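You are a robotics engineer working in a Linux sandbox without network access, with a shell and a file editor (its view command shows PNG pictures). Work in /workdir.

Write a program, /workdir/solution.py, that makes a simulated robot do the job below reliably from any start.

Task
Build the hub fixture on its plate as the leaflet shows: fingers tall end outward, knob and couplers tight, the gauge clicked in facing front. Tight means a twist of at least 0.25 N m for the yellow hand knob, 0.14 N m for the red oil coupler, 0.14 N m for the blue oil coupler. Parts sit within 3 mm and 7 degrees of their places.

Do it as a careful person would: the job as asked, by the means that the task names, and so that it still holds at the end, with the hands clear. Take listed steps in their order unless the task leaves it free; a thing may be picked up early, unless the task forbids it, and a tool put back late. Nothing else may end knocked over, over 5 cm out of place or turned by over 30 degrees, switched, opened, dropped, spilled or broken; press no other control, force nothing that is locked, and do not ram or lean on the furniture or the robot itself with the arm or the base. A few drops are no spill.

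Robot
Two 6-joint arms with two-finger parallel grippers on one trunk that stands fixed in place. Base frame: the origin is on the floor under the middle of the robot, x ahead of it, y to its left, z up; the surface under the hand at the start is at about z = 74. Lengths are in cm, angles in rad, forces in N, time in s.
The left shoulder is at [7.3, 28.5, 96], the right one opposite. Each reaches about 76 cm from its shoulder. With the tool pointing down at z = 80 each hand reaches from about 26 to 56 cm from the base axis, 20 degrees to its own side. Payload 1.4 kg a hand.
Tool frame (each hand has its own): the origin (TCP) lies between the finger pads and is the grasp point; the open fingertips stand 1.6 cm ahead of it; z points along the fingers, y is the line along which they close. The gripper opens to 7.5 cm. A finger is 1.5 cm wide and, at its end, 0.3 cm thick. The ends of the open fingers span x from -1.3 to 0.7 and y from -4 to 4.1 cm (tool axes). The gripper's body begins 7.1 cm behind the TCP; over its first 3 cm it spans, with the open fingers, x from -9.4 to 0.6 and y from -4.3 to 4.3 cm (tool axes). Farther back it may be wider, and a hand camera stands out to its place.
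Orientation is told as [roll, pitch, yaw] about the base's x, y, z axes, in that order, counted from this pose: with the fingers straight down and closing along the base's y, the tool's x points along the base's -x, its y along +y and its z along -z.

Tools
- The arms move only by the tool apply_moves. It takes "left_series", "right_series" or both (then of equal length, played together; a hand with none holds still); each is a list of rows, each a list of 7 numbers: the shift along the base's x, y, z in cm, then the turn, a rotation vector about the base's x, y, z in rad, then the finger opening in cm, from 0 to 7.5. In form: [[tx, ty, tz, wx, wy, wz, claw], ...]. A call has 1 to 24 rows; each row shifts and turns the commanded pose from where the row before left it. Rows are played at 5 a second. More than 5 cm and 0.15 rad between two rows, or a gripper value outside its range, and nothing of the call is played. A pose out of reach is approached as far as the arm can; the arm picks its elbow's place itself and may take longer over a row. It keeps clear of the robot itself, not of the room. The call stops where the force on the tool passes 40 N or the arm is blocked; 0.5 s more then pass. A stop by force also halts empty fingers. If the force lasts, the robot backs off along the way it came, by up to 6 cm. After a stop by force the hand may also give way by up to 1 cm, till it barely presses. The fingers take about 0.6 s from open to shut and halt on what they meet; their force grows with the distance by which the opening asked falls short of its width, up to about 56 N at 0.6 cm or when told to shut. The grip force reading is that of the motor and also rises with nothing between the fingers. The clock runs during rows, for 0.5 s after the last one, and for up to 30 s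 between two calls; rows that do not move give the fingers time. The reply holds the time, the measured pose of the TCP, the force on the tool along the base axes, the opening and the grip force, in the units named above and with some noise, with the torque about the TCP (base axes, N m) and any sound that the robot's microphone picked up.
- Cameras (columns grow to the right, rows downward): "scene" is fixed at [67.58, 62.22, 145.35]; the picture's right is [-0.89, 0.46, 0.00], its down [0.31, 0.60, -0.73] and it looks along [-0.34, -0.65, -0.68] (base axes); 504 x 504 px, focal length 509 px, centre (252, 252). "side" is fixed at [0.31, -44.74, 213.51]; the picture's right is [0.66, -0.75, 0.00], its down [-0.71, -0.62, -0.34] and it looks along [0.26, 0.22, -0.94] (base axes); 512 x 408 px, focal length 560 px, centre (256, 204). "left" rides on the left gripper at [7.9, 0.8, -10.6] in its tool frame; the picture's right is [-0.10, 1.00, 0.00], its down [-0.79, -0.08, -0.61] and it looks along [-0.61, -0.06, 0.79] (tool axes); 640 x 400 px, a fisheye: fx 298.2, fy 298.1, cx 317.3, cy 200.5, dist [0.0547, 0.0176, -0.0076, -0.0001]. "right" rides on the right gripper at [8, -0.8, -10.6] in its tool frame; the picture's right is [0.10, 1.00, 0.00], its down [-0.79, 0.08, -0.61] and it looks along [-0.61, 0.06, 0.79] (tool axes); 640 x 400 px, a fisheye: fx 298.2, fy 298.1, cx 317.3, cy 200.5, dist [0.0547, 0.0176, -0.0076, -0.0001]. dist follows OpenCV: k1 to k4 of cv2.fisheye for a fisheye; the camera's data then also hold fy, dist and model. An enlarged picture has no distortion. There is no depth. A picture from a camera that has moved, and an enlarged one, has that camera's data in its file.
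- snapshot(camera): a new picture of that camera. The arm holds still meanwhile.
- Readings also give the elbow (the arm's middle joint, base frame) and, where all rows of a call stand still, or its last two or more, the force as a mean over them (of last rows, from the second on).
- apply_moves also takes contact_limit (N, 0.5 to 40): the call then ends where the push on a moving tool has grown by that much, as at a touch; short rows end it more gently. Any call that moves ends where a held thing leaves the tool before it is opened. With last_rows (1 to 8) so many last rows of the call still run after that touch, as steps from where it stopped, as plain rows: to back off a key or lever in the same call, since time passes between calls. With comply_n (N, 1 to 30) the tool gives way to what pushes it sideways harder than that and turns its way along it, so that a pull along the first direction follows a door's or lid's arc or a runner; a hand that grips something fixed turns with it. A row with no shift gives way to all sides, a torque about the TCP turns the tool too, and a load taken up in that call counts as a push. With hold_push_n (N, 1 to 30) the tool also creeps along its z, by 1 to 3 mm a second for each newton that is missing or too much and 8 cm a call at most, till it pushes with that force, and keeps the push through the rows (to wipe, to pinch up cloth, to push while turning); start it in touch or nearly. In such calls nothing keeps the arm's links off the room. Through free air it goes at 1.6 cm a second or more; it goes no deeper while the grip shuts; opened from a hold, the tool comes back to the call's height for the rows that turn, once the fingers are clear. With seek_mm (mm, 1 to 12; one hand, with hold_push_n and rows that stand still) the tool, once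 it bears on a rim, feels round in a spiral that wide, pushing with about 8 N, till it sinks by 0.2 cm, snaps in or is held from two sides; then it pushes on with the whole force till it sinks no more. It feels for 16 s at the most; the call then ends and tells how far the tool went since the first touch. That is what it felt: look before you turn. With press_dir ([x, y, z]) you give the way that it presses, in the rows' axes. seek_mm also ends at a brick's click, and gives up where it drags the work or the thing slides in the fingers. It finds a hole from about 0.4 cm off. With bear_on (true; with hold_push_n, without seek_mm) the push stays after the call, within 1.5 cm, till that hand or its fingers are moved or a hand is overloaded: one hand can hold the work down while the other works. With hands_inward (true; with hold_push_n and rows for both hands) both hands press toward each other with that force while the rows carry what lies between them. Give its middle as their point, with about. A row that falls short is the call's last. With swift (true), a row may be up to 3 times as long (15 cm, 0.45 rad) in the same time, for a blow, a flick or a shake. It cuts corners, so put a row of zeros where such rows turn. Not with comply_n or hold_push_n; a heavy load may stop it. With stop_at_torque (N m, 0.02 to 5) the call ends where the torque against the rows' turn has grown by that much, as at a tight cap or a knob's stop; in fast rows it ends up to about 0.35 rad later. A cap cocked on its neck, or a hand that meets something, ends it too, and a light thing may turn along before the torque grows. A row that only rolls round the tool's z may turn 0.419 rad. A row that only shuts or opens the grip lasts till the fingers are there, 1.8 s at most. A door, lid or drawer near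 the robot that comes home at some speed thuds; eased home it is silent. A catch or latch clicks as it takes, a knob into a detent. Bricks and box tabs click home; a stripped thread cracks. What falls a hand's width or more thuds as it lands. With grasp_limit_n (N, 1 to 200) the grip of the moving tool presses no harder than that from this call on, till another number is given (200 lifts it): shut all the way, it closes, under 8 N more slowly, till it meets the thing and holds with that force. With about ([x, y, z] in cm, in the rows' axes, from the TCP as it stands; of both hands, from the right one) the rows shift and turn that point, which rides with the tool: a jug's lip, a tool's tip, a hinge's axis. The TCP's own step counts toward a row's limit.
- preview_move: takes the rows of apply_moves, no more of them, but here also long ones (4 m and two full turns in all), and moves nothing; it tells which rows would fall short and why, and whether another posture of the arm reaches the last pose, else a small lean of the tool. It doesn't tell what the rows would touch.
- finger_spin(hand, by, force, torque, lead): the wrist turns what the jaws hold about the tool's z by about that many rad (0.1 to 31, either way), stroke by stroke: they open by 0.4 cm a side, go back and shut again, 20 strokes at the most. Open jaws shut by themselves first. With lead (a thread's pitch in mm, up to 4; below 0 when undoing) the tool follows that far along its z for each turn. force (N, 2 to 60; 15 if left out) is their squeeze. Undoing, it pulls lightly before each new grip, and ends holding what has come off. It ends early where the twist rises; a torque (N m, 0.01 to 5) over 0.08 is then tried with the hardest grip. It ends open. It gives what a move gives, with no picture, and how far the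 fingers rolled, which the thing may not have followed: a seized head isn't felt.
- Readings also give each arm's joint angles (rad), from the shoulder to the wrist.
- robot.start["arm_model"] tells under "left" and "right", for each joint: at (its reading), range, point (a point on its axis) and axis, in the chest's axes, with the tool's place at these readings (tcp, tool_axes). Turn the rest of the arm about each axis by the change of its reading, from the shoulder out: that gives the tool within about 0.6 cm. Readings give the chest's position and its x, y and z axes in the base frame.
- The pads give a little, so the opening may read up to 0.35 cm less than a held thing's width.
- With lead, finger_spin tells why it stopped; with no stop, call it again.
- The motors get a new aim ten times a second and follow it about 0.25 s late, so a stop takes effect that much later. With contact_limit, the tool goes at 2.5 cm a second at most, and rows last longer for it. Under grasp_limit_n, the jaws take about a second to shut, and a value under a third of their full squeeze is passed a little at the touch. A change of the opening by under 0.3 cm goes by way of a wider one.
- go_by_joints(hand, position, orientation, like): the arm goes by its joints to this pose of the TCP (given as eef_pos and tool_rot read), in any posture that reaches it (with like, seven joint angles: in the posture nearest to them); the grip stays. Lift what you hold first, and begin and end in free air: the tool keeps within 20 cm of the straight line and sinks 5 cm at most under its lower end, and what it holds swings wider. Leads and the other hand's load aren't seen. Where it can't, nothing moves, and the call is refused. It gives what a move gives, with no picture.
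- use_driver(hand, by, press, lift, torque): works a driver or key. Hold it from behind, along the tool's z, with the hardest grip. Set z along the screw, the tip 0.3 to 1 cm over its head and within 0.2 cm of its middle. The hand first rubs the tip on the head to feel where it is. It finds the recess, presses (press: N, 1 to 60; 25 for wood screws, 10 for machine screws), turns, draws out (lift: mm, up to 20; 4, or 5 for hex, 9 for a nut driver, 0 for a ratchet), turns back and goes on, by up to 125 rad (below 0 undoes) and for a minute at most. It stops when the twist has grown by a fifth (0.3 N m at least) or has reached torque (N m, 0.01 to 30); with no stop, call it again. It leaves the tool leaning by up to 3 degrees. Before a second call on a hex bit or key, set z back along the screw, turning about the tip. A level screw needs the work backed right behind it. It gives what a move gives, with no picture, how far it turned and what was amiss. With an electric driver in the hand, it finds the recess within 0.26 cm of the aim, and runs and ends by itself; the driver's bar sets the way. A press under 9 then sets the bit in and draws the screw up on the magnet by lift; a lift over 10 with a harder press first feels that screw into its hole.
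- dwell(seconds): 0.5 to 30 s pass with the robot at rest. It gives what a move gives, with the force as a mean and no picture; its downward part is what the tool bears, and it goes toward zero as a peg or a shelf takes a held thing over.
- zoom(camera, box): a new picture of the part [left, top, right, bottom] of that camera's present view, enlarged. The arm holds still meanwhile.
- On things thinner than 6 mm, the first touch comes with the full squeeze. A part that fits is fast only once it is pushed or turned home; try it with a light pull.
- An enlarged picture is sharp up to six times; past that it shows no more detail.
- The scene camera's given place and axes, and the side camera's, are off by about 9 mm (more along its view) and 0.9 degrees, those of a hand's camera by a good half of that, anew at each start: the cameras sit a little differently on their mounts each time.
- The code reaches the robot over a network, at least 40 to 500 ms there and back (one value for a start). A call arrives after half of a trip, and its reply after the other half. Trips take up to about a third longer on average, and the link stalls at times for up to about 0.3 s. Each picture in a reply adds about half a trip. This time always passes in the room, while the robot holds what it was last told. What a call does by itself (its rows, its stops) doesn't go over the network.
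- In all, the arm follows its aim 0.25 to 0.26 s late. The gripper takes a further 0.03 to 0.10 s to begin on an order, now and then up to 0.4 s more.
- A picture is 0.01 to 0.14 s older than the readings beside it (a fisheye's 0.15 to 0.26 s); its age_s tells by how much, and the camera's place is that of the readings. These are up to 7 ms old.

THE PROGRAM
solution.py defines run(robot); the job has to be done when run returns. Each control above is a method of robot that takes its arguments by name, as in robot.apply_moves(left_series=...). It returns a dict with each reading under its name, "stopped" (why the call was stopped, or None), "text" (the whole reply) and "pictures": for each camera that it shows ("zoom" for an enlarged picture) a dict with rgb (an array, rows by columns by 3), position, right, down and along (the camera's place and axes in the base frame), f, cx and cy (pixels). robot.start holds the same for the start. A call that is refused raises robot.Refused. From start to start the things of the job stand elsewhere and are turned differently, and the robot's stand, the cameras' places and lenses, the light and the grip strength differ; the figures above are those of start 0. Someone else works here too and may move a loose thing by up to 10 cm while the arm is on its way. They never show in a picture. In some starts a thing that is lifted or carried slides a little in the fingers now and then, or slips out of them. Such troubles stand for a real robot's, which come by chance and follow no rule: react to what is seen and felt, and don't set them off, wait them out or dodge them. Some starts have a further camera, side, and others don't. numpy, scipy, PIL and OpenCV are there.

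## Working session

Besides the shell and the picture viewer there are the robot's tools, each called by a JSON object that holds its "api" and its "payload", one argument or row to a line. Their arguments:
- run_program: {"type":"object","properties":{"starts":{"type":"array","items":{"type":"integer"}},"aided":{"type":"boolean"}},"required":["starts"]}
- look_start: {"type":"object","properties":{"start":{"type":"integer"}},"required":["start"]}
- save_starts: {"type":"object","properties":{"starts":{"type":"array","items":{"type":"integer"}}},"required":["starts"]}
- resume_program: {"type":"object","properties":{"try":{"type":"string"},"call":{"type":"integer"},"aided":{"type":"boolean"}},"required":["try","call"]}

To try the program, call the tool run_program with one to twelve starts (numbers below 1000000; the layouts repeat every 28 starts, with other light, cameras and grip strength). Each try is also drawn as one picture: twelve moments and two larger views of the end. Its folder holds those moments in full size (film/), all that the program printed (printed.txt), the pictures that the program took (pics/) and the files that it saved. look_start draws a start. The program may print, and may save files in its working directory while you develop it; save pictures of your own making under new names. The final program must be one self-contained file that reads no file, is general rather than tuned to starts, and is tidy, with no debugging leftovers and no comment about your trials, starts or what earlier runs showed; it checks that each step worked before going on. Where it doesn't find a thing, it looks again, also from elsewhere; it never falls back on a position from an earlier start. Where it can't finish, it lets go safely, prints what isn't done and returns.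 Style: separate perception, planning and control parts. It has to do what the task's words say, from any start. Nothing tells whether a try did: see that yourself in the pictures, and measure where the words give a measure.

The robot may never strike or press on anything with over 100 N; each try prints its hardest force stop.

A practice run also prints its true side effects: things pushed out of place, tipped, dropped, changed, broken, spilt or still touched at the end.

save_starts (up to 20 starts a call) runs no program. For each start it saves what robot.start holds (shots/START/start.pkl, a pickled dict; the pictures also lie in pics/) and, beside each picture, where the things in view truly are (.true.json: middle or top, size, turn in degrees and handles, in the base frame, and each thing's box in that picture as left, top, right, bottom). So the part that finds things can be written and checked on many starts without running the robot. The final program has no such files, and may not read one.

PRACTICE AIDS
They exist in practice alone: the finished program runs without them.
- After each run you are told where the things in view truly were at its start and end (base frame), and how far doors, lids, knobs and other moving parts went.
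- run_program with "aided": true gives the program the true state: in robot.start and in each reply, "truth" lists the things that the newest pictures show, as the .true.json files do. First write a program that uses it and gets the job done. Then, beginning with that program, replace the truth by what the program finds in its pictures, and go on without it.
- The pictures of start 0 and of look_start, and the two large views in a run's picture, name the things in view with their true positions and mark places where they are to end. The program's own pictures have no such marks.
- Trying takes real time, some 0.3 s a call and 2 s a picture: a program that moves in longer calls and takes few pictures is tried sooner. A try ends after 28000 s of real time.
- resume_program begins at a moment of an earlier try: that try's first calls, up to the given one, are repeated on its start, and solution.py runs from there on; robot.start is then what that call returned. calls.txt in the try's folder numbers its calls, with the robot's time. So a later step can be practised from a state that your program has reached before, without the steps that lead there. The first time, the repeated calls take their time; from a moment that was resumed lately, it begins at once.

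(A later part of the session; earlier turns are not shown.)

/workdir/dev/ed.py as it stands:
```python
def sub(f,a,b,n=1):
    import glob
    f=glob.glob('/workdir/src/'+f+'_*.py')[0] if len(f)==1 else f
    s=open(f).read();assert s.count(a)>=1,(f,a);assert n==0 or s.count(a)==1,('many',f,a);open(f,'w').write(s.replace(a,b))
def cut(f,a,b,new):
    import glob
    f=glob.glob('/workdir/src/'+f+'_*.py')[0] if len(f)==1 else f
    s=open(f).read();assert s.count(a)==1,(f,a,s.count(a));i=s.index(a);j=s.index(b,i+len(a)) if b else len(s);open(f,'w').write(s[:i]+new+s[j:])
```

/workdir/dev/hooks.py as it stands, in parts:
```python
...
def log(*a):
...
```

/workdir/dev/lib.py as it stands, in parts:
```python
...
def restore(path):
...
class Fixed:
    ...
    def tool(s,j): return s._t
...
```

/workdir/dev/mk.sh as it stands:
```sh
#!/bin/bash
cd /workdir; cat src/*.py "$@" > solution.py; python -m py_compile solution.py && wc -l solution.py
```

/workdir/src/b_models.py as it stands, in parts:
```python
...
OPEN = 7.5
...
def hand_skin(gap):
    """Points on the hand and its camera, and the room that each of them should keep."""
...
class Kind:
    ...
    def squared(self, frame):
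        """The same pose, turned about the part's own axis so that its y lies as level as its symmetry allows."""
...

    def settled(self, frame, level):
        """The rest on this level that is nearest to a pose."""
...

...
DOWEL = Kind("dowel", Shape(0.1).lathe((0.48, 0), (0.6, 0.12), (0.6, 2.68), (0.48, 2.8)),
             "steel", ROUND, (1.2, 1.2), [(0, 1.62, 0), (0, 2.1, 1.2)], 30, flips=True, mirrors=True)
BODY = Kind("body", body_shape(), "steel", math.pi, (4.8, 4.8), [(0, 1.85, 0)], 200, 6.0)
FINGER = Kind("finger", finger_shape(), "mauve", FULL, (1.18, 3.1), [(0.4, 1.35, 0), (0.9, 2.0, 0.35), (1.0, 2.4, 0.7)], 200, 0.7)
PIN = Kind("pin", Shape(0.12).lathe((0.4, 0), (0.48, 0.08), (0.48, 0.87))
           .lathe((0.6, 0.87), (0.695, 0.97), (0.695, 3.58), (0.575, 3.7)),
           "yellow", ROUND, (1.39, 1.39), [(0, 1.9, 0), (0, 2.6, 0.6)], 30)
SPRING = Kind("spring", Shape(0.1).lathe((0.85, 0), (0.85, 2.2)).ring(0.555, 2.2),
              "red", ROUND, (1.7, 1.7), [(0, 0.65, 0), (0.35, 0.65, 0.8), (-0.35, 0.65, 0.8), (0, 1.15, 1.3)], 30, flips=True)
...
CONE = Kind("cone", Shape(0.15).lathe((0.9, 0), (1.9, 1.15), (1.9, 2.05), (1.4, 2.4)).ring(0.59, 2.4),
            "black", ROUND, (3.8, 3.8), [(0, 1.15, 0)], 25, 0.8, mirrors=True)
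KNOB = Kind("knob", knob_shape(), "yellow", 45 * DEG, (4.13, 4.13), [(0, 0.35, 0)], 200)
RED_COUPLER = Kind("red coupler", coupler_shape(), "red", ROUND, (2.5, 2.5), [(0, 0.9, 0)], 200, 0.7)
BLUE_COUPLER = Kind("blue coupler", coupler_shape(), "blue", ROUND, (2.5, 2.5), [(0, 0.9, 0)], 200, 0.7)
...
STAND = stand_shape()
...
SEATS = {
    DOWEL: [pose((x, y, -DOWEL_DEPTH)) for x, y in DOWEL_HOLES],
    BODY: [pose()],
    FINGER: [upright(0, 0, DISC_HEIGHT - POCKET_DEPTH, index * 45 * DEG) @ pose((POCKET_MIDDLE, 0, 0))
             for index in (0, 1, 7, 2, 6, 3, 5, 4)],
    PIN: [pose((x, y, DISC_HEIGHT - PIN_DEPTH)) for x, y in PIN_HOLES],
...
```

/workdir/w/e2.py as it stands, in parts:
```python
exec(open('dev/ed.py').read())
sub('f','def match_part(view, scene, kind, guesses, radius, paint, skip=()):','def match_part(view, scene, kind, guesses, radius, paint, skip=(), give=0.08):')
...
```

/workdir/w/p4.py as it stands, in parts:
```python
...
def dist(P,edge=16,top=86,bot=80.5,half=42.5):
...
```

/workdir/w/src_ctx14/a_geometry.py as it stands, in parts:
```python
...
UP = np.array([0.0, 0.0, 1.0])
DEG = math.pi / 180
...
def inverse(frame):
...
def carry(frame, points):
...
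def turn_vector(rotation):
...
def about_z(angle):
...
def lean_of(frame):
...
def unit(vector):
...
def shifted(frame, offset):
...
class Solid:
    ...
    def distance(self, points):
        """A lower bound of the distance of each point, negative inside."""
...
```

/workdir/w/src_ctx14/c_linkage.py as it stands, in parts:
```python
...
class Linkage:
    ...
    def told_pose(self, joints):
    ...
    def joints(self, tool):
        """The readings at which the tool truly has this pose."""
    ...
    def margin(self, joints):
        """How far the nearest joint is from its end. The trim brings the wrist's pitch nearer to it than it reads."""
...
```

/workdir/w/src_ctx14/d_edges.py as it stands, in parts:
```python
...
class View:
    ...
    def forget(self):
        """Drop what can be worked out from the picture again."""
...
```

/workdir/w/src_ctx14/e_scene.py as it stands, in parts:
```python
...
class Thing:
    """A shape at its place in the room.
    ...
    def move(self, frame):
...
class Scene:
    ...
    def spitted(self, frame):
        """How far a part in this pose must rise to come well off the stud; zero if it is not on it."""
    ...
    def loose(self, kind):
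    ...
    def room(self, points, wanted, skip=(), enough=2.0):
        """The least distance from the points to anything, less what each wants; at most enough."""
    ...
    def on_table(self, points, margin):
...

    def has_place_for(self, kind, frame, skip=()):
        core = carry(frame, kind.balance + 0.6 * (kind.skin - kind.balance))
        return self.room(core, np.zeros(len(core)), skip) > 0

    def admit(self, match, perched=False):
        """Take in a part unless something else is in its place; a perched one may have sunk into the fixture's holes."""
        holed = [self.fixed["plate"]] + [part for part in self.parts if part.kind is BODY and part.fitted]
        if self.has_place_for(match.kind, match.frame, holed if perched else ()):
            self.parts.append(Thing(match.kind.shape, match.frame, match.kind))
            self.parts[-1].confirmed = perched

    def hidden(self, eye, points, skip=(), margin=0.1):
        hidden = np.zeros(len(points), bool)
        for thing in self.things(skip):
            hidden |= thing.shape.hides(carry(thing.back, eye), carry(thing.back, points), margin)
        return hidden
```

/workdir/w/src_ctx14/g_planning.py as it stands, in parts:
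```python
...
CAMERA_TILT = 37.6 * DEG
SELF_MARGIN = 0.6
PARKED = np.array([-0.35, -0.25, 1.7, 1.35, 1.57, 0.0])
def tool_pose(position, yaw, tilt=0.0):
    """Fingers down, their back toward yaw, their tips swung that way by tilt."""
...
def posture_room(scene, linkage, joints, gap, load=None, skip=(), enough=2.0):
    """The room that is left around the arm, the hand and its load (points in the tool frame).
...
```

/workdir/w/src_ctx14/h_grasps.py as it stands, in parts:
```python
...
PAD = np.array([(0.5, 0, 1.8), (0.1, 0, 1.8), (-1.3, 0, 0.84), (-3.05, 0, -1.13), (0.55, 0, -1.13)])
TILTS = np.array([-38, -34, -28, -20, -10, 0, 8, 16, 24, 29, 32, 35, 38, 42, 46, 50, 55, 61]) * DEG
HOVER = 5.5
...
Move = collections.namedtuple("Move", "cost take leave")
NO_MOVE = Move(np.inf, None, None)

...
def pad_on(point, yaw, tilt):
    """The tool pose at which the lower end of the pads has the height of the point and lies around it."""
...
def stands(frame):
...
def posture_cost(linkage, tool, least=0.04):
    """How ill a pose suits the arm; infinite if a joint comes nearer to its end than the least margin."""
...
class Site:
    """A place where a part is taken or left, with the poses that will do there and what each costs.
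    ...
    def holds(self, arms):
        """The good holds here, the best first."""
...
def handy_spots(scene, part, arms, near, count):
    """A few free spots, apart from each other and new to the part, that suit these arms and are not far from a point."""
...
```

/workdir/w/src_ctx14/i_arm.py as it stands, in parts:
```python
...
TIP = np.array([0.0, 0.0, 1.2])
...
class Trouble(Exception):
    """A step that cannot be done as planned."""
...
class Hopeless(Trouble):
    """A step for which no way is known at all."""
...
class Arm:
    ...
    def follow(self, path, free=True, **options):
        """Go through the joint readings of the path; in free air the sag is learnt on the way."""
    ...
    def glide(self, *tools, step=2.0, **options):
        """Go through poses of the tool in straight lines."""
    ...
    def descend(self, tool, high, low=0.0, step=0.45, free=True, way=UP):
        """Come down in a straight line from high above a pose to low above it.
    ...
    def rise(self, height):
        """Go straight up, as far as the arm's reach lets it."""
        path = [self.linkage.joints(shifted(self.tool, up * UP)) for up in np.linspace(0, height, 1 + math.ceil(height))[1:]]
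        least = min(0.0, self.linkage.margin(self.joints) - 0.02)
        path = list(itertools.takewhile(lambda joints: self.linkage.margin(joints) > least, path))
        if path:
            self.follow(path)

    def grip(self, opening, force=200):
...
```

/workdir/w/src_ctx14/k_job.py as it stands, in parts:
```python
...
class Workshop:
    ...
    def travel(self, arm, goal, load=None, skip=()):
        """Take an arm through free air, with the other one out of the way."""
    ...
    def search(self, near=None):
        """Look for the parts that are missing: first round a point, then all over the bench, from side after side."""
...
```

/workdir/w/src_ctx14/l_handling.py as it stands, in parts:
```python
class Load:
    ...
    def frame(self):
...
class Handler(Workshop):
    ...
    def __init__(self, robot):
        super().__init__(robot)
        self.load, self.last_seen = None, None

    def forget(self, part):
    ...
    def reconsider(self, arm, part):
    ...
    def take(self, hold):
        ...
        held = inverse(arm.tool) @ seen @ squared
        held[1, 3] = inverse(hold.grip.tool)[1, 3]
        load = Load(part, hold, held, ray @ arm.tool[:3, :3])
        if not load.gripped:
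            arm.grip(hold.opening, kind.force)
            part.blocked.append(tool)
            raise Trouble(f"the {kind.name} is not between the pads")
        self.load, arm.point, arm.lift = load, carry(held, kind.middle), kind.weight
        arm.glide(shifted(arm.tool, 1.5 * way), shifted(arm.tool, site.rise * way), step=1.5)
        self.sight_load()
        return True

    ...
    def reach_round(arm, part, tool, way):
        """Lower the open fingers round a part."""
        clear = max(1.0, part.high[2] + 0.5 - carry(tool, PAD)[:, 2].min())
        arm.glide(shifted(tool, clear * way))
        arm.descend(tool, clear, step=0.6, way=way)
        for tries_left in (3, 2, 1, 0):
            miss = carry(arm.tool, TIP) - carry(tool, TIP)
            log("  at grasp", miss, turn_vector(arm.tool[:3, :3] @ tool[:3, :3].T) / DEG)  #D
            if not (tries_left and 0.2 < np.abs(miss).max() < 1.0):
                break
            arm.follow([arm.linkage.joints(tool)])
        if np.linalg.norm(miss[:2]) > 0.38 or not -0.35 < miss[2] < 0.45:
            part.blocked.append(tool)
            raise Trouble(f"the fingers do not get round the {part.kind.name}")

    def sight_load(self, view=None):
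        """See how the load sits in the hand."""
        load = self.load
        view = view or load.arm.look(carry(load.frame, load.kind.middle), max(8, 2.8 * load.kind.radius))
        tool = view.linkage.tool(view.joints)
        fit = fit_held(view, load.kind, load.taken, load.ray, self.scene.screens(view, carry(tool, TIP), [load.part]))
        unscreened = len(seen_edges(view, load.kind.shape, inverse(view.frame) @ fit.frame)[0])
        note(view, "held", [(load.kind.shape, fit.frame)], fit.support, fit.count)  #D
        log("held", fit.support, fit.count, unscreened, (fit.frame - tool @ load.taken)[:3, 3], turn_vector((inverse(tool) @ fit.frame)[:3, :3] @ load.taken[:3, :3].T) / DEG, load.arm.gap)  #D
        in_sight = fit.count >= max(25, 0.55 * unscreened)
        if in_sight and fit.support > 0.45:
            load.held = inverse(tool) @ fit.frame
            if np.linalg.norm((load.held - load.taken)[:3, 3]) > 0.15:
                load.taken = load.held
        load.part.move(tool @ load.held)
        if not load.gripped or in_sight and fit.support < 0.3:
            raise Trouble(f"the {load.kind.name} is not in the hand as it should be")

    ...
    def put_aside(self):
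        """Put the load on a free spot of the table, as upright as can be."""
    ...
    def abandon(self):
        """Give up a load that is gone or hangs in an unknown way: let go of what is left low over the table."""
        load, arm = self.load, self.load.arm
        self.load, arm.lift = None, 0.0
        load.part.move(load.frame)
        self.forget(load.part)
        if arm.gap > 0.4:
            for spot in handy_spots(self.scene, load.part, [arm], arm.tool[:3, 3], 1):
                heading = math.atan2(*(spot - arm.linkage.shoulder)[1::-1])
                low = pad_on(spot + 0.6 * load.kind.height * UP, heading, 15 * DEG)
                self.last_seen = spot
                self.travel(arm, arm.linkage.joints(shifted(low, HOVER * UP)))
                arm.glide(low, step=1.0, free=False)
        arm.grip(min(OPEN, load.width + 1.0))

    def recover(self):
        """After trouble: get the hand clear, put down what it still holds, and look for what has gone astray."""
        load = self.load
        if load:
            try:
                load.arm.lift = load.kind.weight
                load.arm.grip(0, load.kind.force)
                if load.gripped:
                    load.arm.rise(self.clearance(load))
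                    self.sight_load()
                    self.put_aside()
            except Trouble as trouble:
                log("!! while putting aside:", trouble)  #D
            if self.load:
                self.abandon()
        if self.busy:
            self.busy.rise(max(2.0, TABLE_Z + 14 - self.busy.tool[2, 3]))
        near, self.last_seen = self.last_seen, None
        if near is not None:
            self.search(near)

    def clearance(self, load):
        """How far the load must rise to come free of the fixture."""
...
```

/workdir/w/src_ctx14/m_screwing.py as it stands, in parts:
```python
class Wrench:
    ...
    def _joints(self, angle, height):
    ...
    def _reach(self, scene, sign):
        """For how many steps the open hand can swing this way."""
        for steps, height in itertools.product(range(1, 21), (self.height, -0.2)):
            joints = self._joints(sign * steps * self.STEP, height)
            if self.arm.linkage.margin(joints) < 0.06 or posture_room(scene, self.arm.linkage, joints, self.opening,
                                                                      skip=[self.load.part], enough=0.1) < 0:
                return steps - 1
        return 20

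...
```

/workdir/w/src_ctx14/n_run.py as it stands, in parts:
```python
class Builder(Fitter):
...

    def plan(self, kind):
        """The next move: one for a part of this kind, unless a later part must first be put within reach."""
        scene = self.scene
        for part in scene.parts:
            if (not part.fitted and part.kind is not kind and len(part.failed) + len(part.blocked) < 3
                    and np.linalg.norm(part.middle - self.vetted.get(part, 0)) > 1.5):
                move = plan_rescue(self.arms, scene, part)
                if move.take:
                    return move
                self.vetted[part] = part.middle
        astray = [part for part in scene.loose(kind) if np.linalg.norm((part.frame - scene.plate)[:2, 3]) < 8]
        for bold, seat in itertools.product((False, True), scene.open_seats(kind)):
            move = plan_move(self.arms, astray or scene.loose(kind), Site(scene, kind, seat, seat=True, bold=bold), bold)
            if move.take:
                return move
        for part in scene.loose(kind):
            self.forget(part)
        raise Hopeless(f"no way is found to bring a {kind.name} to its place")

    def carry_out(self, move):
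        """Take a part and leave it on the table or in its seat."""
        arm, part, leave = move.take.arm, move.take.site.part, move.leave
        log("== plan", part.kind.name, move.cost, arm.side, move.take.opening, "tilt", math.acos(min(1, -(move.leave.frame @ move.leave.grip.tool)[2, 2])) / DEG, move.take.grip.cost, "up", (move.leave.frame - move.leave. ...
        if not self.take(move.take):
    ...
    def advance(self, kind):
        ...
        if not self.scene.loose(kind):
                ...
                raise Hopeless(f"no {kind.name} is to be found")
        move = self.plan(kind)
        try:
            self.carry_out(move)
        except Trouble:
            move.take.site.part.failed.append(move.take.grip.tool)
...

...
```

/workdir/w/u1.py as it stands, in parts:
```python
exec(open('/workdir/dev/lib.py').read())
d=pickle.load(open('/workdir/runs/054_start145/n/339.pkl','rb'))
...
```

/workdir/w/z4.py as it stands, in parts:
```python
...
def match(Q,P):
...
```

```bash
cd /workdir/w; cat > u2.py <<'EOF'
exec(open('/workdir/dev/lib.py').read())
import re
run='054_start146';log_=open(f'/workdir/runs/{run}/log.txt').read()
for c in (126,131,136,141,146,151,156,161):
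    b=restore(f'/workdir/runs/{run}/state_{c}.pkl');a=b.arms[0];L=a.linkage
    m=b.plan(DOWEL);h=m.take;tool=h.frame@h.grip.tool
    miss=np.array(re.search(r'at grasp \[(.*?)\]',log_[log_.index(f'[{c}] == plan'):]).group(1).split(),float)
    out=[]
    for off in (np.zeros(3),miss):
        t=shifted(tool,off+(0,0,0.25));j=L.joints(t);told=L.told_pose(j);pts=hand_skin(3.0)[0]
        res=[]
        for P in (told,t):
            w=carry(P,pts);dist=np.min([s.distance(w) for s in STAND.solids],axis=0);res.append((round(dist.min(),2),pts[dist.argmin()].round(1).tolist()))
        out.append(res)
    print(c,'yaw %.0f'%(math.atan2(-tool[1,0],-tool[0,0])/DEG),'tilt %.0f'%(math.acos(-tool[2,2])/DEG),'miss',miss,'\n   planned',out[0],'\n   reached',out[1],'j',j)
print(L.errors[:6],L.trim)
EOF
timeout 300 python u2.py
```

```text
126 yaw -0 tilt 28 miss [ 0.869 -0.035  1.175] 
   planned [(np.float64(0.48), [0.6, 2.7, -2.1]), (np.float64(0.79), [0.6, -2.7, -2.3])] 
   reached [(np.float64(0.65), [0.6, 2.2, -0.6]), (np.float64(0.94), [0.6, 2.3, -1.0])] j [0.916 0.803 1.699 0.991 1.172 0.786]
131 yaw -0 tilt 34 miss [2.218 0.023 3.445] 
   planned [(np.float64(0.62), [0.6, 2.7, -2.1]), (np.float64(0.96), [0.6, 2.7, -2.6])] 
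   reached [(np.float64(0.66), [0.5, 1.8, 1.8]), (np.float64(0.95), [0.5, -1.8, 1.8])] j [0.868 0.861 1.554 1.177 1.114 0.705]
136 yaw -0 tilt 20 miss [0.606 0.095 1.045] 
   planned [(np.float64(0.73), [0.6, 2.5, -1.8]), (np.float64(0.96), [0.6, 1.8, -2.0])] 
   reached [(np.float64(0.88), [0.6, 2.2, -0.4]), (np.float64(1.16), [0.6, 1.5, -0.8])] j [0.948 0.719 1.776 0.894 1.27  0.85 ]
141 yaw -0 tilt 34 miss [ 2.301 -0.14   3.25 ] 
   planned [(np.float64(0.66), [0.6, 1.8, -2.0]), (np.float64(0.97), [0.6, -2.7, -2.3])] 
   reached [(np.float64(0.8), [0.5, 1.8, 1.8]), (np.float64(1.14), [0.5, -1.8, 1.8])] j [0.863 0.867 1.554 1.175 1.115 0.7  ]
146 yaw -0 tilt 20 miss [0.63  0.036 1.062] 
   planned [(np.float64(0.71), [0.6, 2.5, -1.8]), (np.float64(0.95), [0.6, 1.8, -2.0])] 
   reached [(np.float64(0.86), [0.6, 2.2, -0.4]), (np.float64(1.16), [0.6, -2.2, -0.6])] j [0.946 0.717 1.778 0.894 1.269 0.848]
151 yaw -0 tilt 28 miss [ 1.602 -0.146  2.485] 
   planned [(np.float64(0.58), [0.6, 2.4, -1.4]), (np.float64(0.84), [0.6, 2.5, -1.8])] 
   reached [(np.float64(0.85), [0.5, 1.8, 1.3]), (np.float64(1.03), [0.5, -1.8, 1.3])] j [0.892 0.787 1.644 1.073 1.178 0.761]
156 yaw -0 tilt 34 miss [2.27  0.171 3.811] 
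   planned [(np.float64(0.78), [0.6, 2.5, -1.8]), (np.float64(1.0), [0.6, 2.7, -2.3])] 
   reached [(np.float64(0.91), [0.5, 1.8, 1.8]), (np.float64(1.01), [0.5, 1.8, 1.8])] j [0.864 0.863 1.536 1.198 1.113 0.7  ]
161 yaw -0 tilt 20 miss [0.154 0.115 0.322] 
   planned [(np.float64(0.71), [0.6, 2.5, -1.8]), (np.float64(0.95), [0.6, 1.8, -2.0])] 
   reached [(np.float64(0.75), [0.6, 2.4, -1.4]), (np.float64(1.03), [0.6, 2.5, -1.8])] j [0.958 0.73  1.793 0.863 1.265 0.86 ]
[-0.001  0.006 -0.001 -0.033  0.009  0.054] [-0.777 -0.074  0.314]
```

```bash
cd /workdir; cat > /tmp/e.py <<'EOF'
exec(open('dev/ed.py').read())
sub('g','SELF_MARGIN = 0.6','SELF_MARGIN = 0.8')
sub('b','[(0, 1.62, 0), (0, 2.1, 1.2)], 30, flips=True, mirrors=True)','[(0, 1.62, 0), (0.35, 1.62, 1.0), (-0.35, 1.62, 1.0), (0, 2.1, 1.2)], 30,\n             flips=True, mirrors=True)')
sub('i','''        """Go straight up, as far as the arm's reach lets it."""''','''        """Go straight up, as far as the arm's reach lets it; gives how far the tool is held back."""''')
sub('i','''        if path:
            self.follow(path)
''','''        if not path:
            return 0.0
        self.follow(path)
        return (self.linkage.tool(path[-1]) - self.tool)[2, 3]
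''')
cut('e','    def has_place_for(self','    def hidden(self','''    def admit(self, match, perched=False):
        """Take in a part unless something else is in its place.

        One that is perched on the fixture may have sunk into a hole or, if it has a bore, slid onto the stud.
        """
        kind, frame = match.kind, match.frame
        core = carry(frame, kind.balance + 0.6 * (kind.skin - kind.balance))
        core = core[core[:, 2] >= np.percentile(core[:, 2], 70 if perched else 0)]
        if self.room(core, np.zeros(len(core))) > 0 or perched and self.spitted(frame) and self.spitted(self.plate @ SEATS[kind][0]):
            self.parts.append(Thing(kind.shape, frame, kind))
            self.parts[-1].confirmed = perched

''')
sub('m','''        for steps, height in itertools.product(range(1, 21), (self.height, -0.2)):
            joints = self._joints(sign * steps * self.STEP, height)
            if self.arm.linkage.margin(joints) < 0.06 or posture_room(scene, self.arm.linkage, joints, self.opening,
                                                                      skip=[self.load.part], enough=0.1) < 0:
''','''        linkage = self.arm.linkage
        straightest = min(linkage.straightest, self._joints(0, self.height)[2] - 0.15)
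        for steps, height in itertools.product(range(1, 21), (self.height, -0.2)):
            joints = self._joints(sign * steps * self.STEP, height)
            if (linkage.margin(joints) < 0.06 or joints[2] < straightest
                    or posture_room(scene, linkage, joints, self.opening, skip=[self.load.part], enough=0.1) < 0):
''')
sub('l','''        arm.glide(shifted(arm.tool, 1.5 * way), shifted(arm.tool, site.rise * way), step=1.5)
        self.sight_load()
''','''        raised = shifted(arm.tool, site.rise * way)
        arm.glide(shifted(arm.tool, 1.5 * way), raised, step=1.5)
        if (raised - arm.tool)[2, 3] > 0.5 * site.rise:
            raise Trouble(f"the {kind.name} does not come free")
        self.sight_load()
''')
cut('l','''        """Lower the open fingers round a part."""''','    def sight_load(','''        """Lower the open fingers round a part; they may stop short on what it rests on, if they are well below its top."""
        depth = part.high[2] - carry(tool, PAD)[:, 2].min()
        clear = max(1.0, depth + 0.5)
        arm.glide(shifted(tool, clear * way))
        arm.descend(tool, clear, step=0.6, way=way)
        for tries_left in (3, 2, 1, 0):
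            miss = carry(arm.tool, TIP) - carry(tool, TIP)
            log("  at grasp", miss, turn_vector(arm.tool[:3, :3] @ tool[:3, :3].T) / DEG)  #D
            if not (tries_left and 0.2 < np.abs(miss).max() < 1.0) or tries_left < 3 and miss[2] > 0.4:
                break
            arm.follow([arm.linkage.joints(tool)])
        if np.linalg.norm(miss[:2]) > 0.38 or not -0.35 < miss[2] < np.clip(depth - 0.4, 0.45, 0.85):
            part.blocked.append(tool)
            raise Trouble(f"the fingers do not get round the {part.kind.name}")

''')
cut('l','''        if arm.gap > 0.4:
            for spot in handy''','''        if self.busy:
            self.busy.rise(max(2.0''','''        try:
            for spot in handy_spots(self.scene, load.part, [arm], arm.tool[:3, 3], int(arm.gap > 0.4 and not arm.opening)):
                heading = math.atan2(*(spot - arm.linkage.shoulder)[1::-1])
                low = pad_on(spot + 0.6 * load.kind.height * UP, heading, 15 * DEG)
                self.last_seen = spot
                self.travel(arm, arm.linkage.joints(shifted(low, HOVER * UP)))
                arm.glide(low, step=1.0, free=False)
        finally:
            arm.grip(min(OPEN, load.width + 1.0))

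    def pull_free(self):
        """Raise the load clear of the fixture; gives whether it comes along. One that is held fast is let go."""
        load, arm = self.load, self.load.arm
        arm.lift = load.kind.weight
        arm.grip(0, load.kind.force)
        with contextlib.suppress(Stopped):
            if not load.gripped or arm.rise(self.clearance(load)) < 1.5:
                return load.gripped
        arm.follow([arm.joints], free=False)
        arm.grip(min(OPEN, load.width + 1.0))
        return False

    def recover(self):
        """After trouble: get the hand clear, put down what it still holds, and look for what has gone astray."""
        try:
            if self.load and self.pull_free():
                self.sight_load()
                self.put_aside()
        except Trouble as trouble:
            print(trouble)
            log("!! while putting aside:", trouble)  #D
        if self.load:
            self.abandon()
''')
EOF
python /tmp/e.py; dev/mk.sh dev/hooks.py; cd w; cat > u3.py <<'EOF'
exec(open('/workdir/dev/lib.py').read())
def desc(m):
    h=m.take;tool=h.frame@h.grip.tool
    return '%.2f %s open %.1f tilt %.0f gripcost %.2f %s lean %.0f'%(m.cost,h.arm.side,h.opening,math.acos(-tool[2,2])/DEG,h.grip.cost,'direct' if m.leave.site.seat else 'relay',lean_of(m.leave.frame)/DEG)+' part %s'%h.site.part.middle
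cases=[('146',126,DOWEL),('141',704,PIN),('141',1007,RED_COUPLER),('145',1383,BLUE_COUPLER),('149',835,FINGER),('153',890,SPRING),('159',104,DOWEL),('149',1128,PIN),('149',317,DOWEL),('155',616,PIN),('155',959,CONE),('155',1056,KNOB),('155',1141,RED_COUPLER),('156',475,PIN),('156',559,PIN),('161',717,PIN),('162',112,DOWEL),('162',234,DOWEL),('164',316,FINGER),('164',709,PIN),('165',215,DOWEL),('165',744,PIN)]
if __name__=='__main__':
  for run,c,kind in cases:
    if len(sys.argv)>1 and run+':'+str(c) not in sys.argv: continue
    b=restore(f'/workdir/runs/054_start{run}/state_{c}.pkl')
    for p in b.scene.loose(kind):
        if not stands(p.frame):
            f=kind.squared(p.frame);low=carry(f,kind.skin)[:,2].min();lev=min((74,76,77.6),key=lambda l:abs(l-low));r=kind.settled(f,lev)
            p.move(r if r[2,:3]@f[2,:3]>0.99 and abs(low-lev)<0.5 else f)
    t=time.time()
    try: print(run,c,kind.name,desc(b.plan(kind)),'%.0fs'%(time.time()-t),flush=True)
    except Hopeless: print(run,c,kind.name,'NO WAY %.0fs'%(time.time()-t),flush=True)
EOF
timeout 570 python u3.py
```

```text
2818 solution.py
146 126 dowel 4.54 right open 3.0 tilt 28 gripcost 1.00 direct lean 0 part [16.49   0.027 75.4  ] 45s
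141 704 pin NO WAY 22s
141 1007 red coupler NO WAY 6s
145 1383 blue coupler NO WAY 2s
149 835 finger NO WAY 22s
153 890 spring 8.07 left open 3.5 tilt 34 gripcost 0.00 relay lean 90 part [59.738 42.065 74.85 ] 6s
159 104 dowel NO WAY 14s
149 1128 pin 4.58 left open 3.2 tilt 50 gripcost 0.99 relay lean 0 part [39.636  7.968 74.695] 2s
149 317 dowel 3.41 right open 3.0 tilt 34 gripcost 0.34 relay lean 6 part [37.75   4.844 74.6  ] 5s
155 616 pin 7.20 right open 3.2 tilt 34 gripcost 0.01 relay lean 90 part [ 35.396 -58.156  74.695] 5s
155 959 cone 0.45 left open 5.6 tilt 0 gripcost 0.00 relay lean 0 part [36.633  4.14  75.729] 3s
155 1056 knob 1.49 left open 5.9 tilt 10 gripcost 0.02 relay lean 43 part [35.404  2.222 75.99 ] 3s
155 1141 red coupler 4.05 right open 4.3 tilt 50 gripcost 0.26 relay lean 4 part [ 38.033 -36.629  77.266] 3s
156 475 pin 8.27 right open 3.2 tilt 8 gripcost 0.93 relay lean 111 part [ 36.792 -15.164  74.695] 5s
156 559 pin 3.02 right open 3.2 tilt 34 gripcost 0.01 relay lean 3 part [ 43.687 -44.754  74.695] 5s
161 717 pin 2.52 left open 3.2 tilt 34 gripcost 0.01 relay lean 3 part [41.746 25.165 74.695] 4s
162 112 dowel 7.56 right open 3.0 tilt 20 gripcost 0.52 relay lean 69 part [ 43.062 -24.275  76.6  ] 7s
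162 234 dowel 3.56 right open 3.0 tilt 28 gripcost 0.31 relay lean 11 part [ 26.589 -64.615  74.6  ] 9s
164 316 finger NO WAY 20s
164 709 pin 3.55 left open 2.5 tilt 34 gripcost 0.56 relay lean 0 part [41.967 14.293 74.695] 5s
165 215 dowel NO WAY 11s
165 744 pin 2.81 right open 3.2 tilt 34 gripcost 0.01 relay lean 3 part [ 44.345 -42.503  74.695] 5s
```

```bash
cd /workdir; cat > /tmp/e.py <<'EOF'
exec(open('dev/ed.py').read())
s=open('src/h_grasps.py').read().rstrip('\n')+'''


def drag_ways(arms, scene, part, spots):
    """The level shifts that a part is free to make, first those that end in the open, handy and away from the spots."""
    kind, ways = part.kind, []
    core = carry(part.frame, kind.balance + 0.75 * (kind.skin - kind.balance)) + 0.2 * UP
    around = np.array([about_z(angle)[:, 0] for angle in np.arange(16) * 22.5 * DEG])
    funnel = np.vstack([around * (kind.radius + out) + up * UP for out, up in ((0.6, 0), (1.2, 0), (2, 1.5), (4, 5))])
    for way in around:
        for length in (1, 2, 3, 4, 5):
            end = part.middle + length * way
            if scene.room(core + length * way, np.zeros(len(core)), [part]) < 0 or not scene.on_table(end, 4):
                break
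            unease = (4 * scene.hidden(end + 100 * UP, end + funnel, [part]).mean()
                      + 0.06 * min(abs(np.linalg.norm((end - arm.linkage.shoulder)[:2]) - 40) for arm in arms)
                      + 0.4 * sum(np.linalg.norm(end - spot) < 1.5 for spot in spots))
            ways += [(unease, length * way)] if length > 1 else []
    return [way for _, way in sorted(ways, key=lambda entry: entry[0])]


def plan_drag(arms, scene, part, spots):
    """An arm, a pose of its shut fingertips on top of a part that no grip can take, and a shift that draws it out."""
    points = carry(part.frame, part.kind.skin)
    top = np.r_[carry(part.frame, part.kind.balance)[:2], points[:, 2].max()]
    for way in drag_ways(arms, scene, part, spots):
        choices = []
        for arm, yaw, tilt in itertools.product(arms, np.arange(0, 360, 15) * DEG, TILTS[3::2]):
            tool = tool_pose((0, 0, 0), yaw, tilt)
            tool = shifted(tool, top - 0.25 * unit(way) - min(carry(tool, PAD), key=lambda corner: corner[2]))
            stops = [shifted(tool, offset) for offset in (HOVER * UP, 2 * UP, *np.linspace(0, way, 4) - 0.6 * UP)]
            choices.append((abs(tilt) + max(posture_cost(arm.linkage, stops[index]) for index in (0, 2, -1)), arm, tool, stops))
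        for cost, arm, tool, stops in sorted(choices, key=lambda choice: choice[0]):
            if cost < np.inf and all(posture_room(scene, arm.linkage, arm.linkage.joints(stop), 0, skip=[part], enough=0.1) > 0
                                     for stop in stops):
                return Drag(arm, tool, way)
    return None


'''
s=s.replace('NO_MOVE = Move','Drag = collections.namedtuple("Drag", "arm tool way")\nNO_MOVE = Move')
open('src/h_grasps.py','w').write(s)
sub('l','''        self.load, self.last_seen = None, None
''','''        self.load, self.last_seen, self.dragged = None, None, []
''')
sub('l','''    def sight_load(self, view=None):''','''    def draw_out(self, part):
        """Press on a part with the shut fingertips and draw it toward open ground; gives whether there is a way to."""
        drag = plan_drag(self.arms, self.scene, part, self.dragged)
        if not drag:
            return False
        arm = drag.arm
        log("== drag", part.kind.name, arm.side, part.middle, drag.way, math.acos(-drag.tool[2, 2]) / DEG)  #D
        self.dragged += [part.middle, part.middle + drag.way]
        self.travel(arm, arm.linkage.joints(shifted(drag.tool, HOVER * UP)))
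        arm.grip(0, 15)
        try:
            arm.descend(drag.tool, 1.5, -0.2, free=False)
            log("  on top", (arm.tool - drag.tool)[:3, 3])  #D
            arm.point, arm.lift = TIP, -2.0
            arm.glide(*(shifted(drag.tool, share * drag.way - 0.2 * UP) for share in (0, 1)), step=0.4, free=False)
            log("  drawn", (arm.tool - drag.tool)[:3, 3], arm.reply[arm.side + "_ft_force"])  #D
        finally:
            arm.lift = 0.0
            part.move(shifted(part.frame, 0.75 * drag.way))
            arm.rise(HOVER)
            arm.grip(OPEN / 2)
        self.reconsider(arm, part)
        return True

    def sight_load(self, view=None):''')
sub('n','''            if move.take:
                return move
        for part in scene.loose(kind):
            self.forget(part)
        raise Hopeless(f"no way is found to bring a {kind.name} to its place")
''','''            if move.take:
                return move
        return NO_MOVE

    def unjam(self, kind):
        """No move is known for the parts that are due: look at one of them anew, or else draw one out."""
        for part in self.due(kind):
            if not part.confirmed:
                return self.reconsider(self.busy, part)
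            jammed = not (stands(part.frame) and Site(self.scene, kind, part.frame, part=part, bold=True).holds(self.arms))
            if jammed and self.draw_out(part):
                return
        for part in self.scene.loose(kind):
            self.forget(part)
        raise Hopeless(f"no way is found to bring a {kind.name} to its place")
''')
sub('n','''        astray = [part for part in scene.loose(kind) if np.linalg.norm((part.frame - scene.plate)[:2, 3]) < 8]
''','')
sub('n','astray or scene.loose(kind)','self.due(kind)')
sub('n','''    def plan(self, kind):''','''    def due(self, kind):
        """The loose parts of a kind; if some have strayed onto the fixture, only those."""
        loose = self.scene.loose(kind)
        return [part for part in loose if np.linalg.norm((part.frame - self.scene.plate)[:2, 3]) < 8] or loose

    def plan(self, kind):''')
sub('n','''        move = self.plan(kind)
        try:''','''        move = self.plan(kind)
        if not move.take:
            return self.unjam(kind)
        try:''')
EOF
python /tmp/e.py; dev/mk.sh dev/hooks.py; cd w; cat > u4.py <<'EOF'
__name__='x';exec(open('u3.py').read())
for run,c,kind in cases:
    if run+':'+str(c) not in sys.argv: continue
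    b=restore(f'/workdir/runs/054_start{run}/state_{c}.pkl');spots=[];b.vetted={p:p.middle for p in b.scene.parts}
    for p in b.scene.loose(kind):
        if not stands(p.frame):
            f=kind.squared(p.frame);low=carry(f,kind.skin)[:,2].min();lev=min((74,76,77.6),key=lambda l:abs(l-low));r=kind.settled(f,lev)
            p.move(r if r[2,:3]@f[2,:3]>0.99 and abs(low-lev)<0.5 else f)
    for k in range(3):
        p=b.due(kind)[0];t=time.time();d=plan_drag(b.arms,b.scene,p,spots)
        if not d: print(run,c,kind.name,'no drag',carry(inverse(b.scene.plate),p.middle),p.frame[2,:3]);break
        print(run,c,kind.name,'at',carry(inverse(b.scene.plate),p.middle),'drag',d.arm.side,d.way,'tilt %.0f'%(math.acos(-d.tool[2,2])/DEG),'%.0fs'%(time.time()-t),end=' -> ')
        spots+=[p.middle,p.middle+d.way];f=shifted(p.frame,0.75*d.way)
        for _ in range(40):
            pts=carry(f,kind.skin)-0.1*UP
            if b.scene.room(pts,np.zeros(len(pts)),[p])<-0.05: break
            f=shifted(f,-0.1*UP)
        p.move(f);m=b.plan(kind);print(desc(m) if m.take else 'no way',flush=True)
        if m.take: break
EOF
(timeout 500 python u4.py 141:704 141:1007 145:1383 149:835 > u4a.txt 2>&1 &) ; timeout 500 python u4.py 159:104 164:316 165:215; sleep 20; cat u4a.txt
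```

```text
2895 solution.py
159 104 dowel at [ 2.613 -4.087  0.6  ] drag right [-4.619 -1.913  0.   ] tilt 42 1s -> no way
159 104 dowel at [-0.851 -5.524  0.6  ] drag right [-4.619 -1.913  0.   ] tilt 29 1s -> 1.31 left open 3.0 tilt 0 gripcost 0.00 relay lean 0 part [44.105 25.645 75.4  ]
164 316 finger at [-0.955  4.442  2.19 ] drag right [-5.  0.  0.] tilt 29 0s -> 4.08 left open 4.9 tilt 55 gripcost 0.83 relay lean 0 part [47.903 -1.432 78.19 ]
165 215 dowel no drag [ -4.973 -12.819   0.6  ] [-1.  0.  0.]
141 704 pin at [ 4.293 -1.695  2.295] drag right [ 2.828 -2.828  0.   ] tilt 0 1s -> 7.55 right open 3.2 tilt 8 gripcost 0.96 relay lean 111 part [ 48.896 -19.716  78.295]
141 1007 red coupler at [-10.056  -4.077  -0.734] drag right [-1.148  2.772  0.   ] tilt 0 0s -> 7.73 left open 3.1 tilt 24 gripcost 0.32 relay lean 114 part [ 31.551 -17.82   75.266]
145 1383 blue coupler at [ 3.49  -7.581  1.266] drag right [-4.619 -1.913  0.   ] tilt 29 0s -> 5.31 right open 4.3 tilt 46 gripcost 0.92 relay lean 7 part [52.661 -4.884 77.266]
149 835 finger at [ 4.367 -2.728  2.19 ] drag right [-3.536 -3.536  0.   ] tilt 35 1s -> 8.32 right open 4.9 tilt 29 gripcost 0.85 relay lean 112 part [ 59.232 -16.314  78.19 ]
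```

```bash
cd /workdir && ls && wc -l src/* && cat dev/mk.sh && cat dev/drop.py && cat dev/hooks.py
```

```text
__pycache__
dev
pics
runs
shots
solution.py
src
start0
w
   252 src/a_geometry.py
   267 src/b_models.py
   148 src/c_linkage.py
   264 src/d_edges.py
   134 src/e_scene.py
   321 src/f_finding.py
    80 src/g_planning.py
   329 src/h_grasps.py
   167 src/i_arm.py
   196 src/k_job.py
   279 src/l_handling.py
   295 src/m_screwing.py
   121 src/n_run.py
  2853 total
#!/bin/bash
cd /workdir; cat src/*.py "$@" > solution.py; python -m py_compile solution.py && wc -l solution.py
import random
_rng=random.Random(int(os.getcwd().split('start')[-1]));_left={k:(2 if k is FINGER else 1) for k in SEATS};_P0={DOWEL:.4,BODY:.15,FINGER:.25,PIN:.35,SPRING:.6,COLLET:.6,CONE:.6,KNOB:.6,RED_COUPLER:.45,BLUE_COUPLER:.3,GAUGE:.4}
_bring=Handler.bring
def bring(self,frame,height):
    load=self.load;arm=load.arm
    if _left[load.kind] and _rng.random()<_P0[load.kind]:
        _left[load.kind]-=1
        path=plan_route(self.scene,arm.linkage,arm.joints,arm.linkage.joints(load.tool_for(frame,height+1.2)),arm.gap,carry(load.held,load.kind.skin),[load.part])
        share=_rng.choice([0,0,0.3,0.6,0.8,0.9,1.0]);k=round(share*len(path))
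        if k: arm.follow(path[:k])
        log('DROP',load.kind.name,share,carry(inverse(self.scene.plate),load.frame[:3,3]))
        arm.grip(min(OPEN,load.width+0.5));arm.grip(0)
        raise Stopped('DROP')
    return _bring(self,frame,height)
Handler.bring=bring
Wrench.run_home=lambda self:1.0
_step=Builder.step
def step(self,kind):
    try: _step(self,kind)
    except Trouble as t:
        log('!! GIVEN UP',kind.name);print(t)
        if kind is BODY: raise
        self.scene.parts=[p for p in self.scene.parts if p.fitted or p.kind is not kind];COUNTS[kind]=sum(p.kind is kind for p in self.scene.parts)
Builder.step=step
_examine=Workshop.examine
def examine(self,arm,kind,guess,skip=()):
    m=_examine(self,arm,kind,guess,skip)
    T=Spy.truth if isinstance(Spy.truth,list) else (Spy.truth or {}).get('things',[])
    try: log('  truth',[{k:v for k,v in t.items() if k not in ('box','size','handles','boxes')} for t in T if kind.name.split()[-1] in t['name'] and np.linalg.norm(np.array(t.get('centre',t.get('top',(0,0,0))))-guess[:3,3])<9])
    except Exception as e: log('  truth?',repr(e),str(Spy.truth)[:300])
    return m
Workshop.examine=examine
import pickle,time,os
np.set_printoptions(precision=3,suppress=True,linewidth=200)
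_notes=[0]
def note(view,tag,items,*info,others=()):
    im=cv2.resize(view.rgb[...,::-1],None,fx=1,fy=1);im=cv2.LUT(im,(255*(np.arange(256)/255)**0.8).astype(np.uint8))
    for k,(shape,frame) in enumerate(items):
        if frame is None: continue
        _,px,_,_=seen_edges(view,shape,inverse(view.frame)@frame,others)
        for p in px: cv2.circle(im,(int(round(p[0]*16)),int(round(p[1]*16))),13,[(0,255,0),(0,0,255),(255,0,255),(0,255,255)][k%4],-1,cv2.LINE_AA,4)
    cv2.putText(im,f'{_notes[0]} c{Spy.calls} {tag} '+' '.join(f'{x:.2f}' if isinstance(x,float) else str(x) for x in info),(4,18),0,0.6,(0,255,255),2)
    os.makedirs('n',exist_ok=True);cv2.imwrite(f'n/{_notes[0]:03d}_{tag.replace(" ","_")}.jpg',im);raw=dict(jpg=cv2.imencode('.jpg',view.rgb,[cv2.IMWRITE_JPEG_QUALITY,96,cv2.IMWRITE_JPEG_SAMPLING_FACTOR,cv2.IMWRITE_JPEG_SAMPLING_FACTOR_444])[1],call=Spy.calls,frames=[f for _,f in items],side=view.linkage and view.linkage.mirror,errors=view.linkage and view.linkage.errors,**{k:getattr(view,k) for k in 'height width focal centre distortion given frame joints gap table_hues'.split()});pickle.dump(raw,open(f'n/{_notes[0]:03d}.pkl','wb'));_notes[0]+=1
def log(*a):
    with open('log.txt','a') as f: print(f'[{Spy.calls}]',*[f'{x:.2f}' if isinstance(x,float) else x for x in a],file=f)
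class Spy:
    calls=0;robot=None;truth=None
    def __getattr__(self,name):
        if name.startswith('__'): raise AttributeError(name)
        f=getattr(Spy.robot,name)
        if not callable(f) or name=='Refused': return f
        def call(**k):
            r=f(**k);Spy.calls+=1
            if r.get('stopped'): log('  stopped:',name,r['stopped'])
            if r.get('truth'): Spy.truth=r['truth']
            if r.get('heard'): log('  heard:',r['heard'])
            return r
        return call
_named={k:v for k,v in globals().items() if isinstance(v,(Shape,Kind))}
_named.update({k+'.shape':v.shape for k,v in list(_named.items()) if isinstance(v,Kind)})
_ids={id(v):k for k,v in _named.items()}
class _P(pickle.Pickler):
    def persistent_id(self,o):
        if isinstance(o,View): o.forget()
        if isinstance(o,Spy): return 'spy'
        if isinstance(o,type) and o.__name__ in globals() and globals()[o.__name__] is o: return 'class:'+o.__name__
        return _ids.get(id(o))
class _U(pickle.Unpickler):
    def persistent_load(self,k): return Spy() if k=='spy' else globals()[k[6:]] if k.startswith('class:') else _named[k]
def checkpoint(state,tag=''):
    with open(f'state_{Spy.calls}.pkl','wb') as f: _P(f).dump((Spy.calls,state))
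    log('checkpoint',tag,'cpu',time.process_time(),'MB',__import__('resource').getrusage(0).ru_maxrss//1024,time.strftime('%H:%M:%S'))
def restore(path):
    Spy.calls,state=_U(open(path,'rb')).load();return state
```

```bash
cd /workdir && cat src/n_run.py
```

```text
class Builder(Fitter):
    """Goes through the leaflet's steps in their order."""

    def __init__(self, robot):
        super().__init__(robot)
        self.vetted = {}

    def due(self, kind):
        """The loose parts of a kind; if some have strayed onto the fixture, only those."""
        loose = self.scene.loose(kind)
        return [part for part in loose if np.linalg.norm((part.frame - self.scene.plate)[:2, 3]) < 8] or loose

    def plan(self, kind):
        """The next move: one for a part of this kind, unless a later part must first be put within reach."""
        scene = self.scene
        for part in scene.parts:
            if (not part.fitted and part.kind is not kind and len(part.failed) + len(part.blocked) < 3
                    and np.linalg.norm(part.middle - self.vetted.get(part, 0)) > 1.5):
                move = plan_rescue(self.arms, scene, part)
                if move.take:
                    return move
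                self.vetted[part] = part.middle
        for bold, seat in itertools.product((False, True), scene.open_seats(kind)):
            move = plan_move(self.arms, self.due(kind), Site(scene, kind, seat, seat=True, bold=bold), bold)
            if move.take:
                return move
        return NO_MOVE

    def unjam(self, kind):
        """No move is known for the parts that are due: look at one of them anew, or else draw one out."""
        for part in self.due(kind):
            if not part.confirmed:
                return self.reconsider(self.busy, part)
            jammed = not (stands(part.frame) and Site(self.scene, kind, part.frame, part=part, bold=True).holds(self.arms))
            if jammed and self.draw_out(part):
                return
        for part in self.scene.loose(kind):
            self.forget(part)
        raise Hopeless(f"no way is found to bring a {kind.name} to its place")

    def carry_out(self, move):
        """Take a part and leave it on the table or in its seat."""
        arm, part, leave = move.take.arm, move.take.site.part, move.leave
        log("== plan", part.kind.name, move.cost, arm.side, move.take.opening, "tilt", math.acos(min(1, -(move.leave.frame @ move.leave.grip.tool)[2, 2])) / DEG, move.take.grip.cost, "up", (move.leave.frame - move.leave.site.frame)[2, 3], "roll", lean_of(move.leave.frame) / DEG, "direct" if move.leave.site.seat else "relay", part.frame[:3, 3], lean_of(part.frame) / DEG)  #D
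        if not self.take(move.take):
            return
        if np.linalg.norm((self.load.grip.tool - leave.grip.tool)[:3], axis=0).max() > 0.3:
            leave.site.skip.append(part)
            leave = leave.site.hold(arm, self.load.grip) or leave
            log("  new leave", leave.cost, leave is move.leave)  #D
        if not leave.site.seat:
            return self.set_down(leave)
        (self.screw_in if part.kind in TIGHT else self.insert)(leave)
        part.move(leave.site.frame)
        self.check(arm, part)

    def advance(self, kind):
        """Make one move toward fitting the parts of this kind."""
        if not self.scene.loose(kind):
            self.search()
            if not self.scene.loose(kind):
                raise Hopeless(f"no {kind.name} is to be found")
        move = self.plan(kind)
        if not move.take:
            return self.unjam(kind)
        try:
            self.carry_out(move)
        except Trouble:
            move.take.site.part.failed.append(move.take.grip.tool)
            raise
        if kind is FINGER and not self.scene.open_seats(kind):
            self.review(kind)

    def step(self, kind):
        """Fit all parts of a kind, getting over troubles as long as there is hope."""
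        troubled, hope = False, 3
        for _ in range(18 + 4 * COUNTS[kind]):
            try:
                if troubled:
                    self.recover()
                troubled = False
                if not self.scene.open_seats(kind) or not hope:
                    break
                checkpoint(self)  #D
                self.advance(kind)
            except Trouble as trouble:
                print(f"{kind.name}: {trouble}")
                log("!!", trouble)  #D
                troubled, hope = True, hope - isinstance(trouble, Hopeless)
        if self.scene.open_seats(kind):
            raise Trouble(f"giving up on the {kind.name}")

    def build(self):
        self.survey()
        for kind in SEATS:
            self.step(kind)

    def withdraw(self):
        """Leave nothing in the hands and take both arms away from the work."""
        if self.load:
            self.last_seen = None
            self.recover()
        for arm in sorted(self.arms, key=lambda arm: arm is not self.busy):
            self.park(arm)

    def undone(self):
        if "plate" not in self.scene.fixed:
            return [kind.name for kind in SEATS]
        return [f"{len(self.scene.open_seats(kind))} x {kind.name}" for kind in SEATS if self.scene.open_seats(kind)]


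def run(robot):
    Spy.robot, robot = robot, Spy()  #D
    builder = Builder(robot)
    for stage in (builder.build, builder.withdraw):
        try:
            stage()
        except (Trouble, robot.Refused) as trouble:
            print(trouble)
    undone = builder.undone()
    print("not done: " + ", ".join(undone) if undone else "the fixture is built")
```

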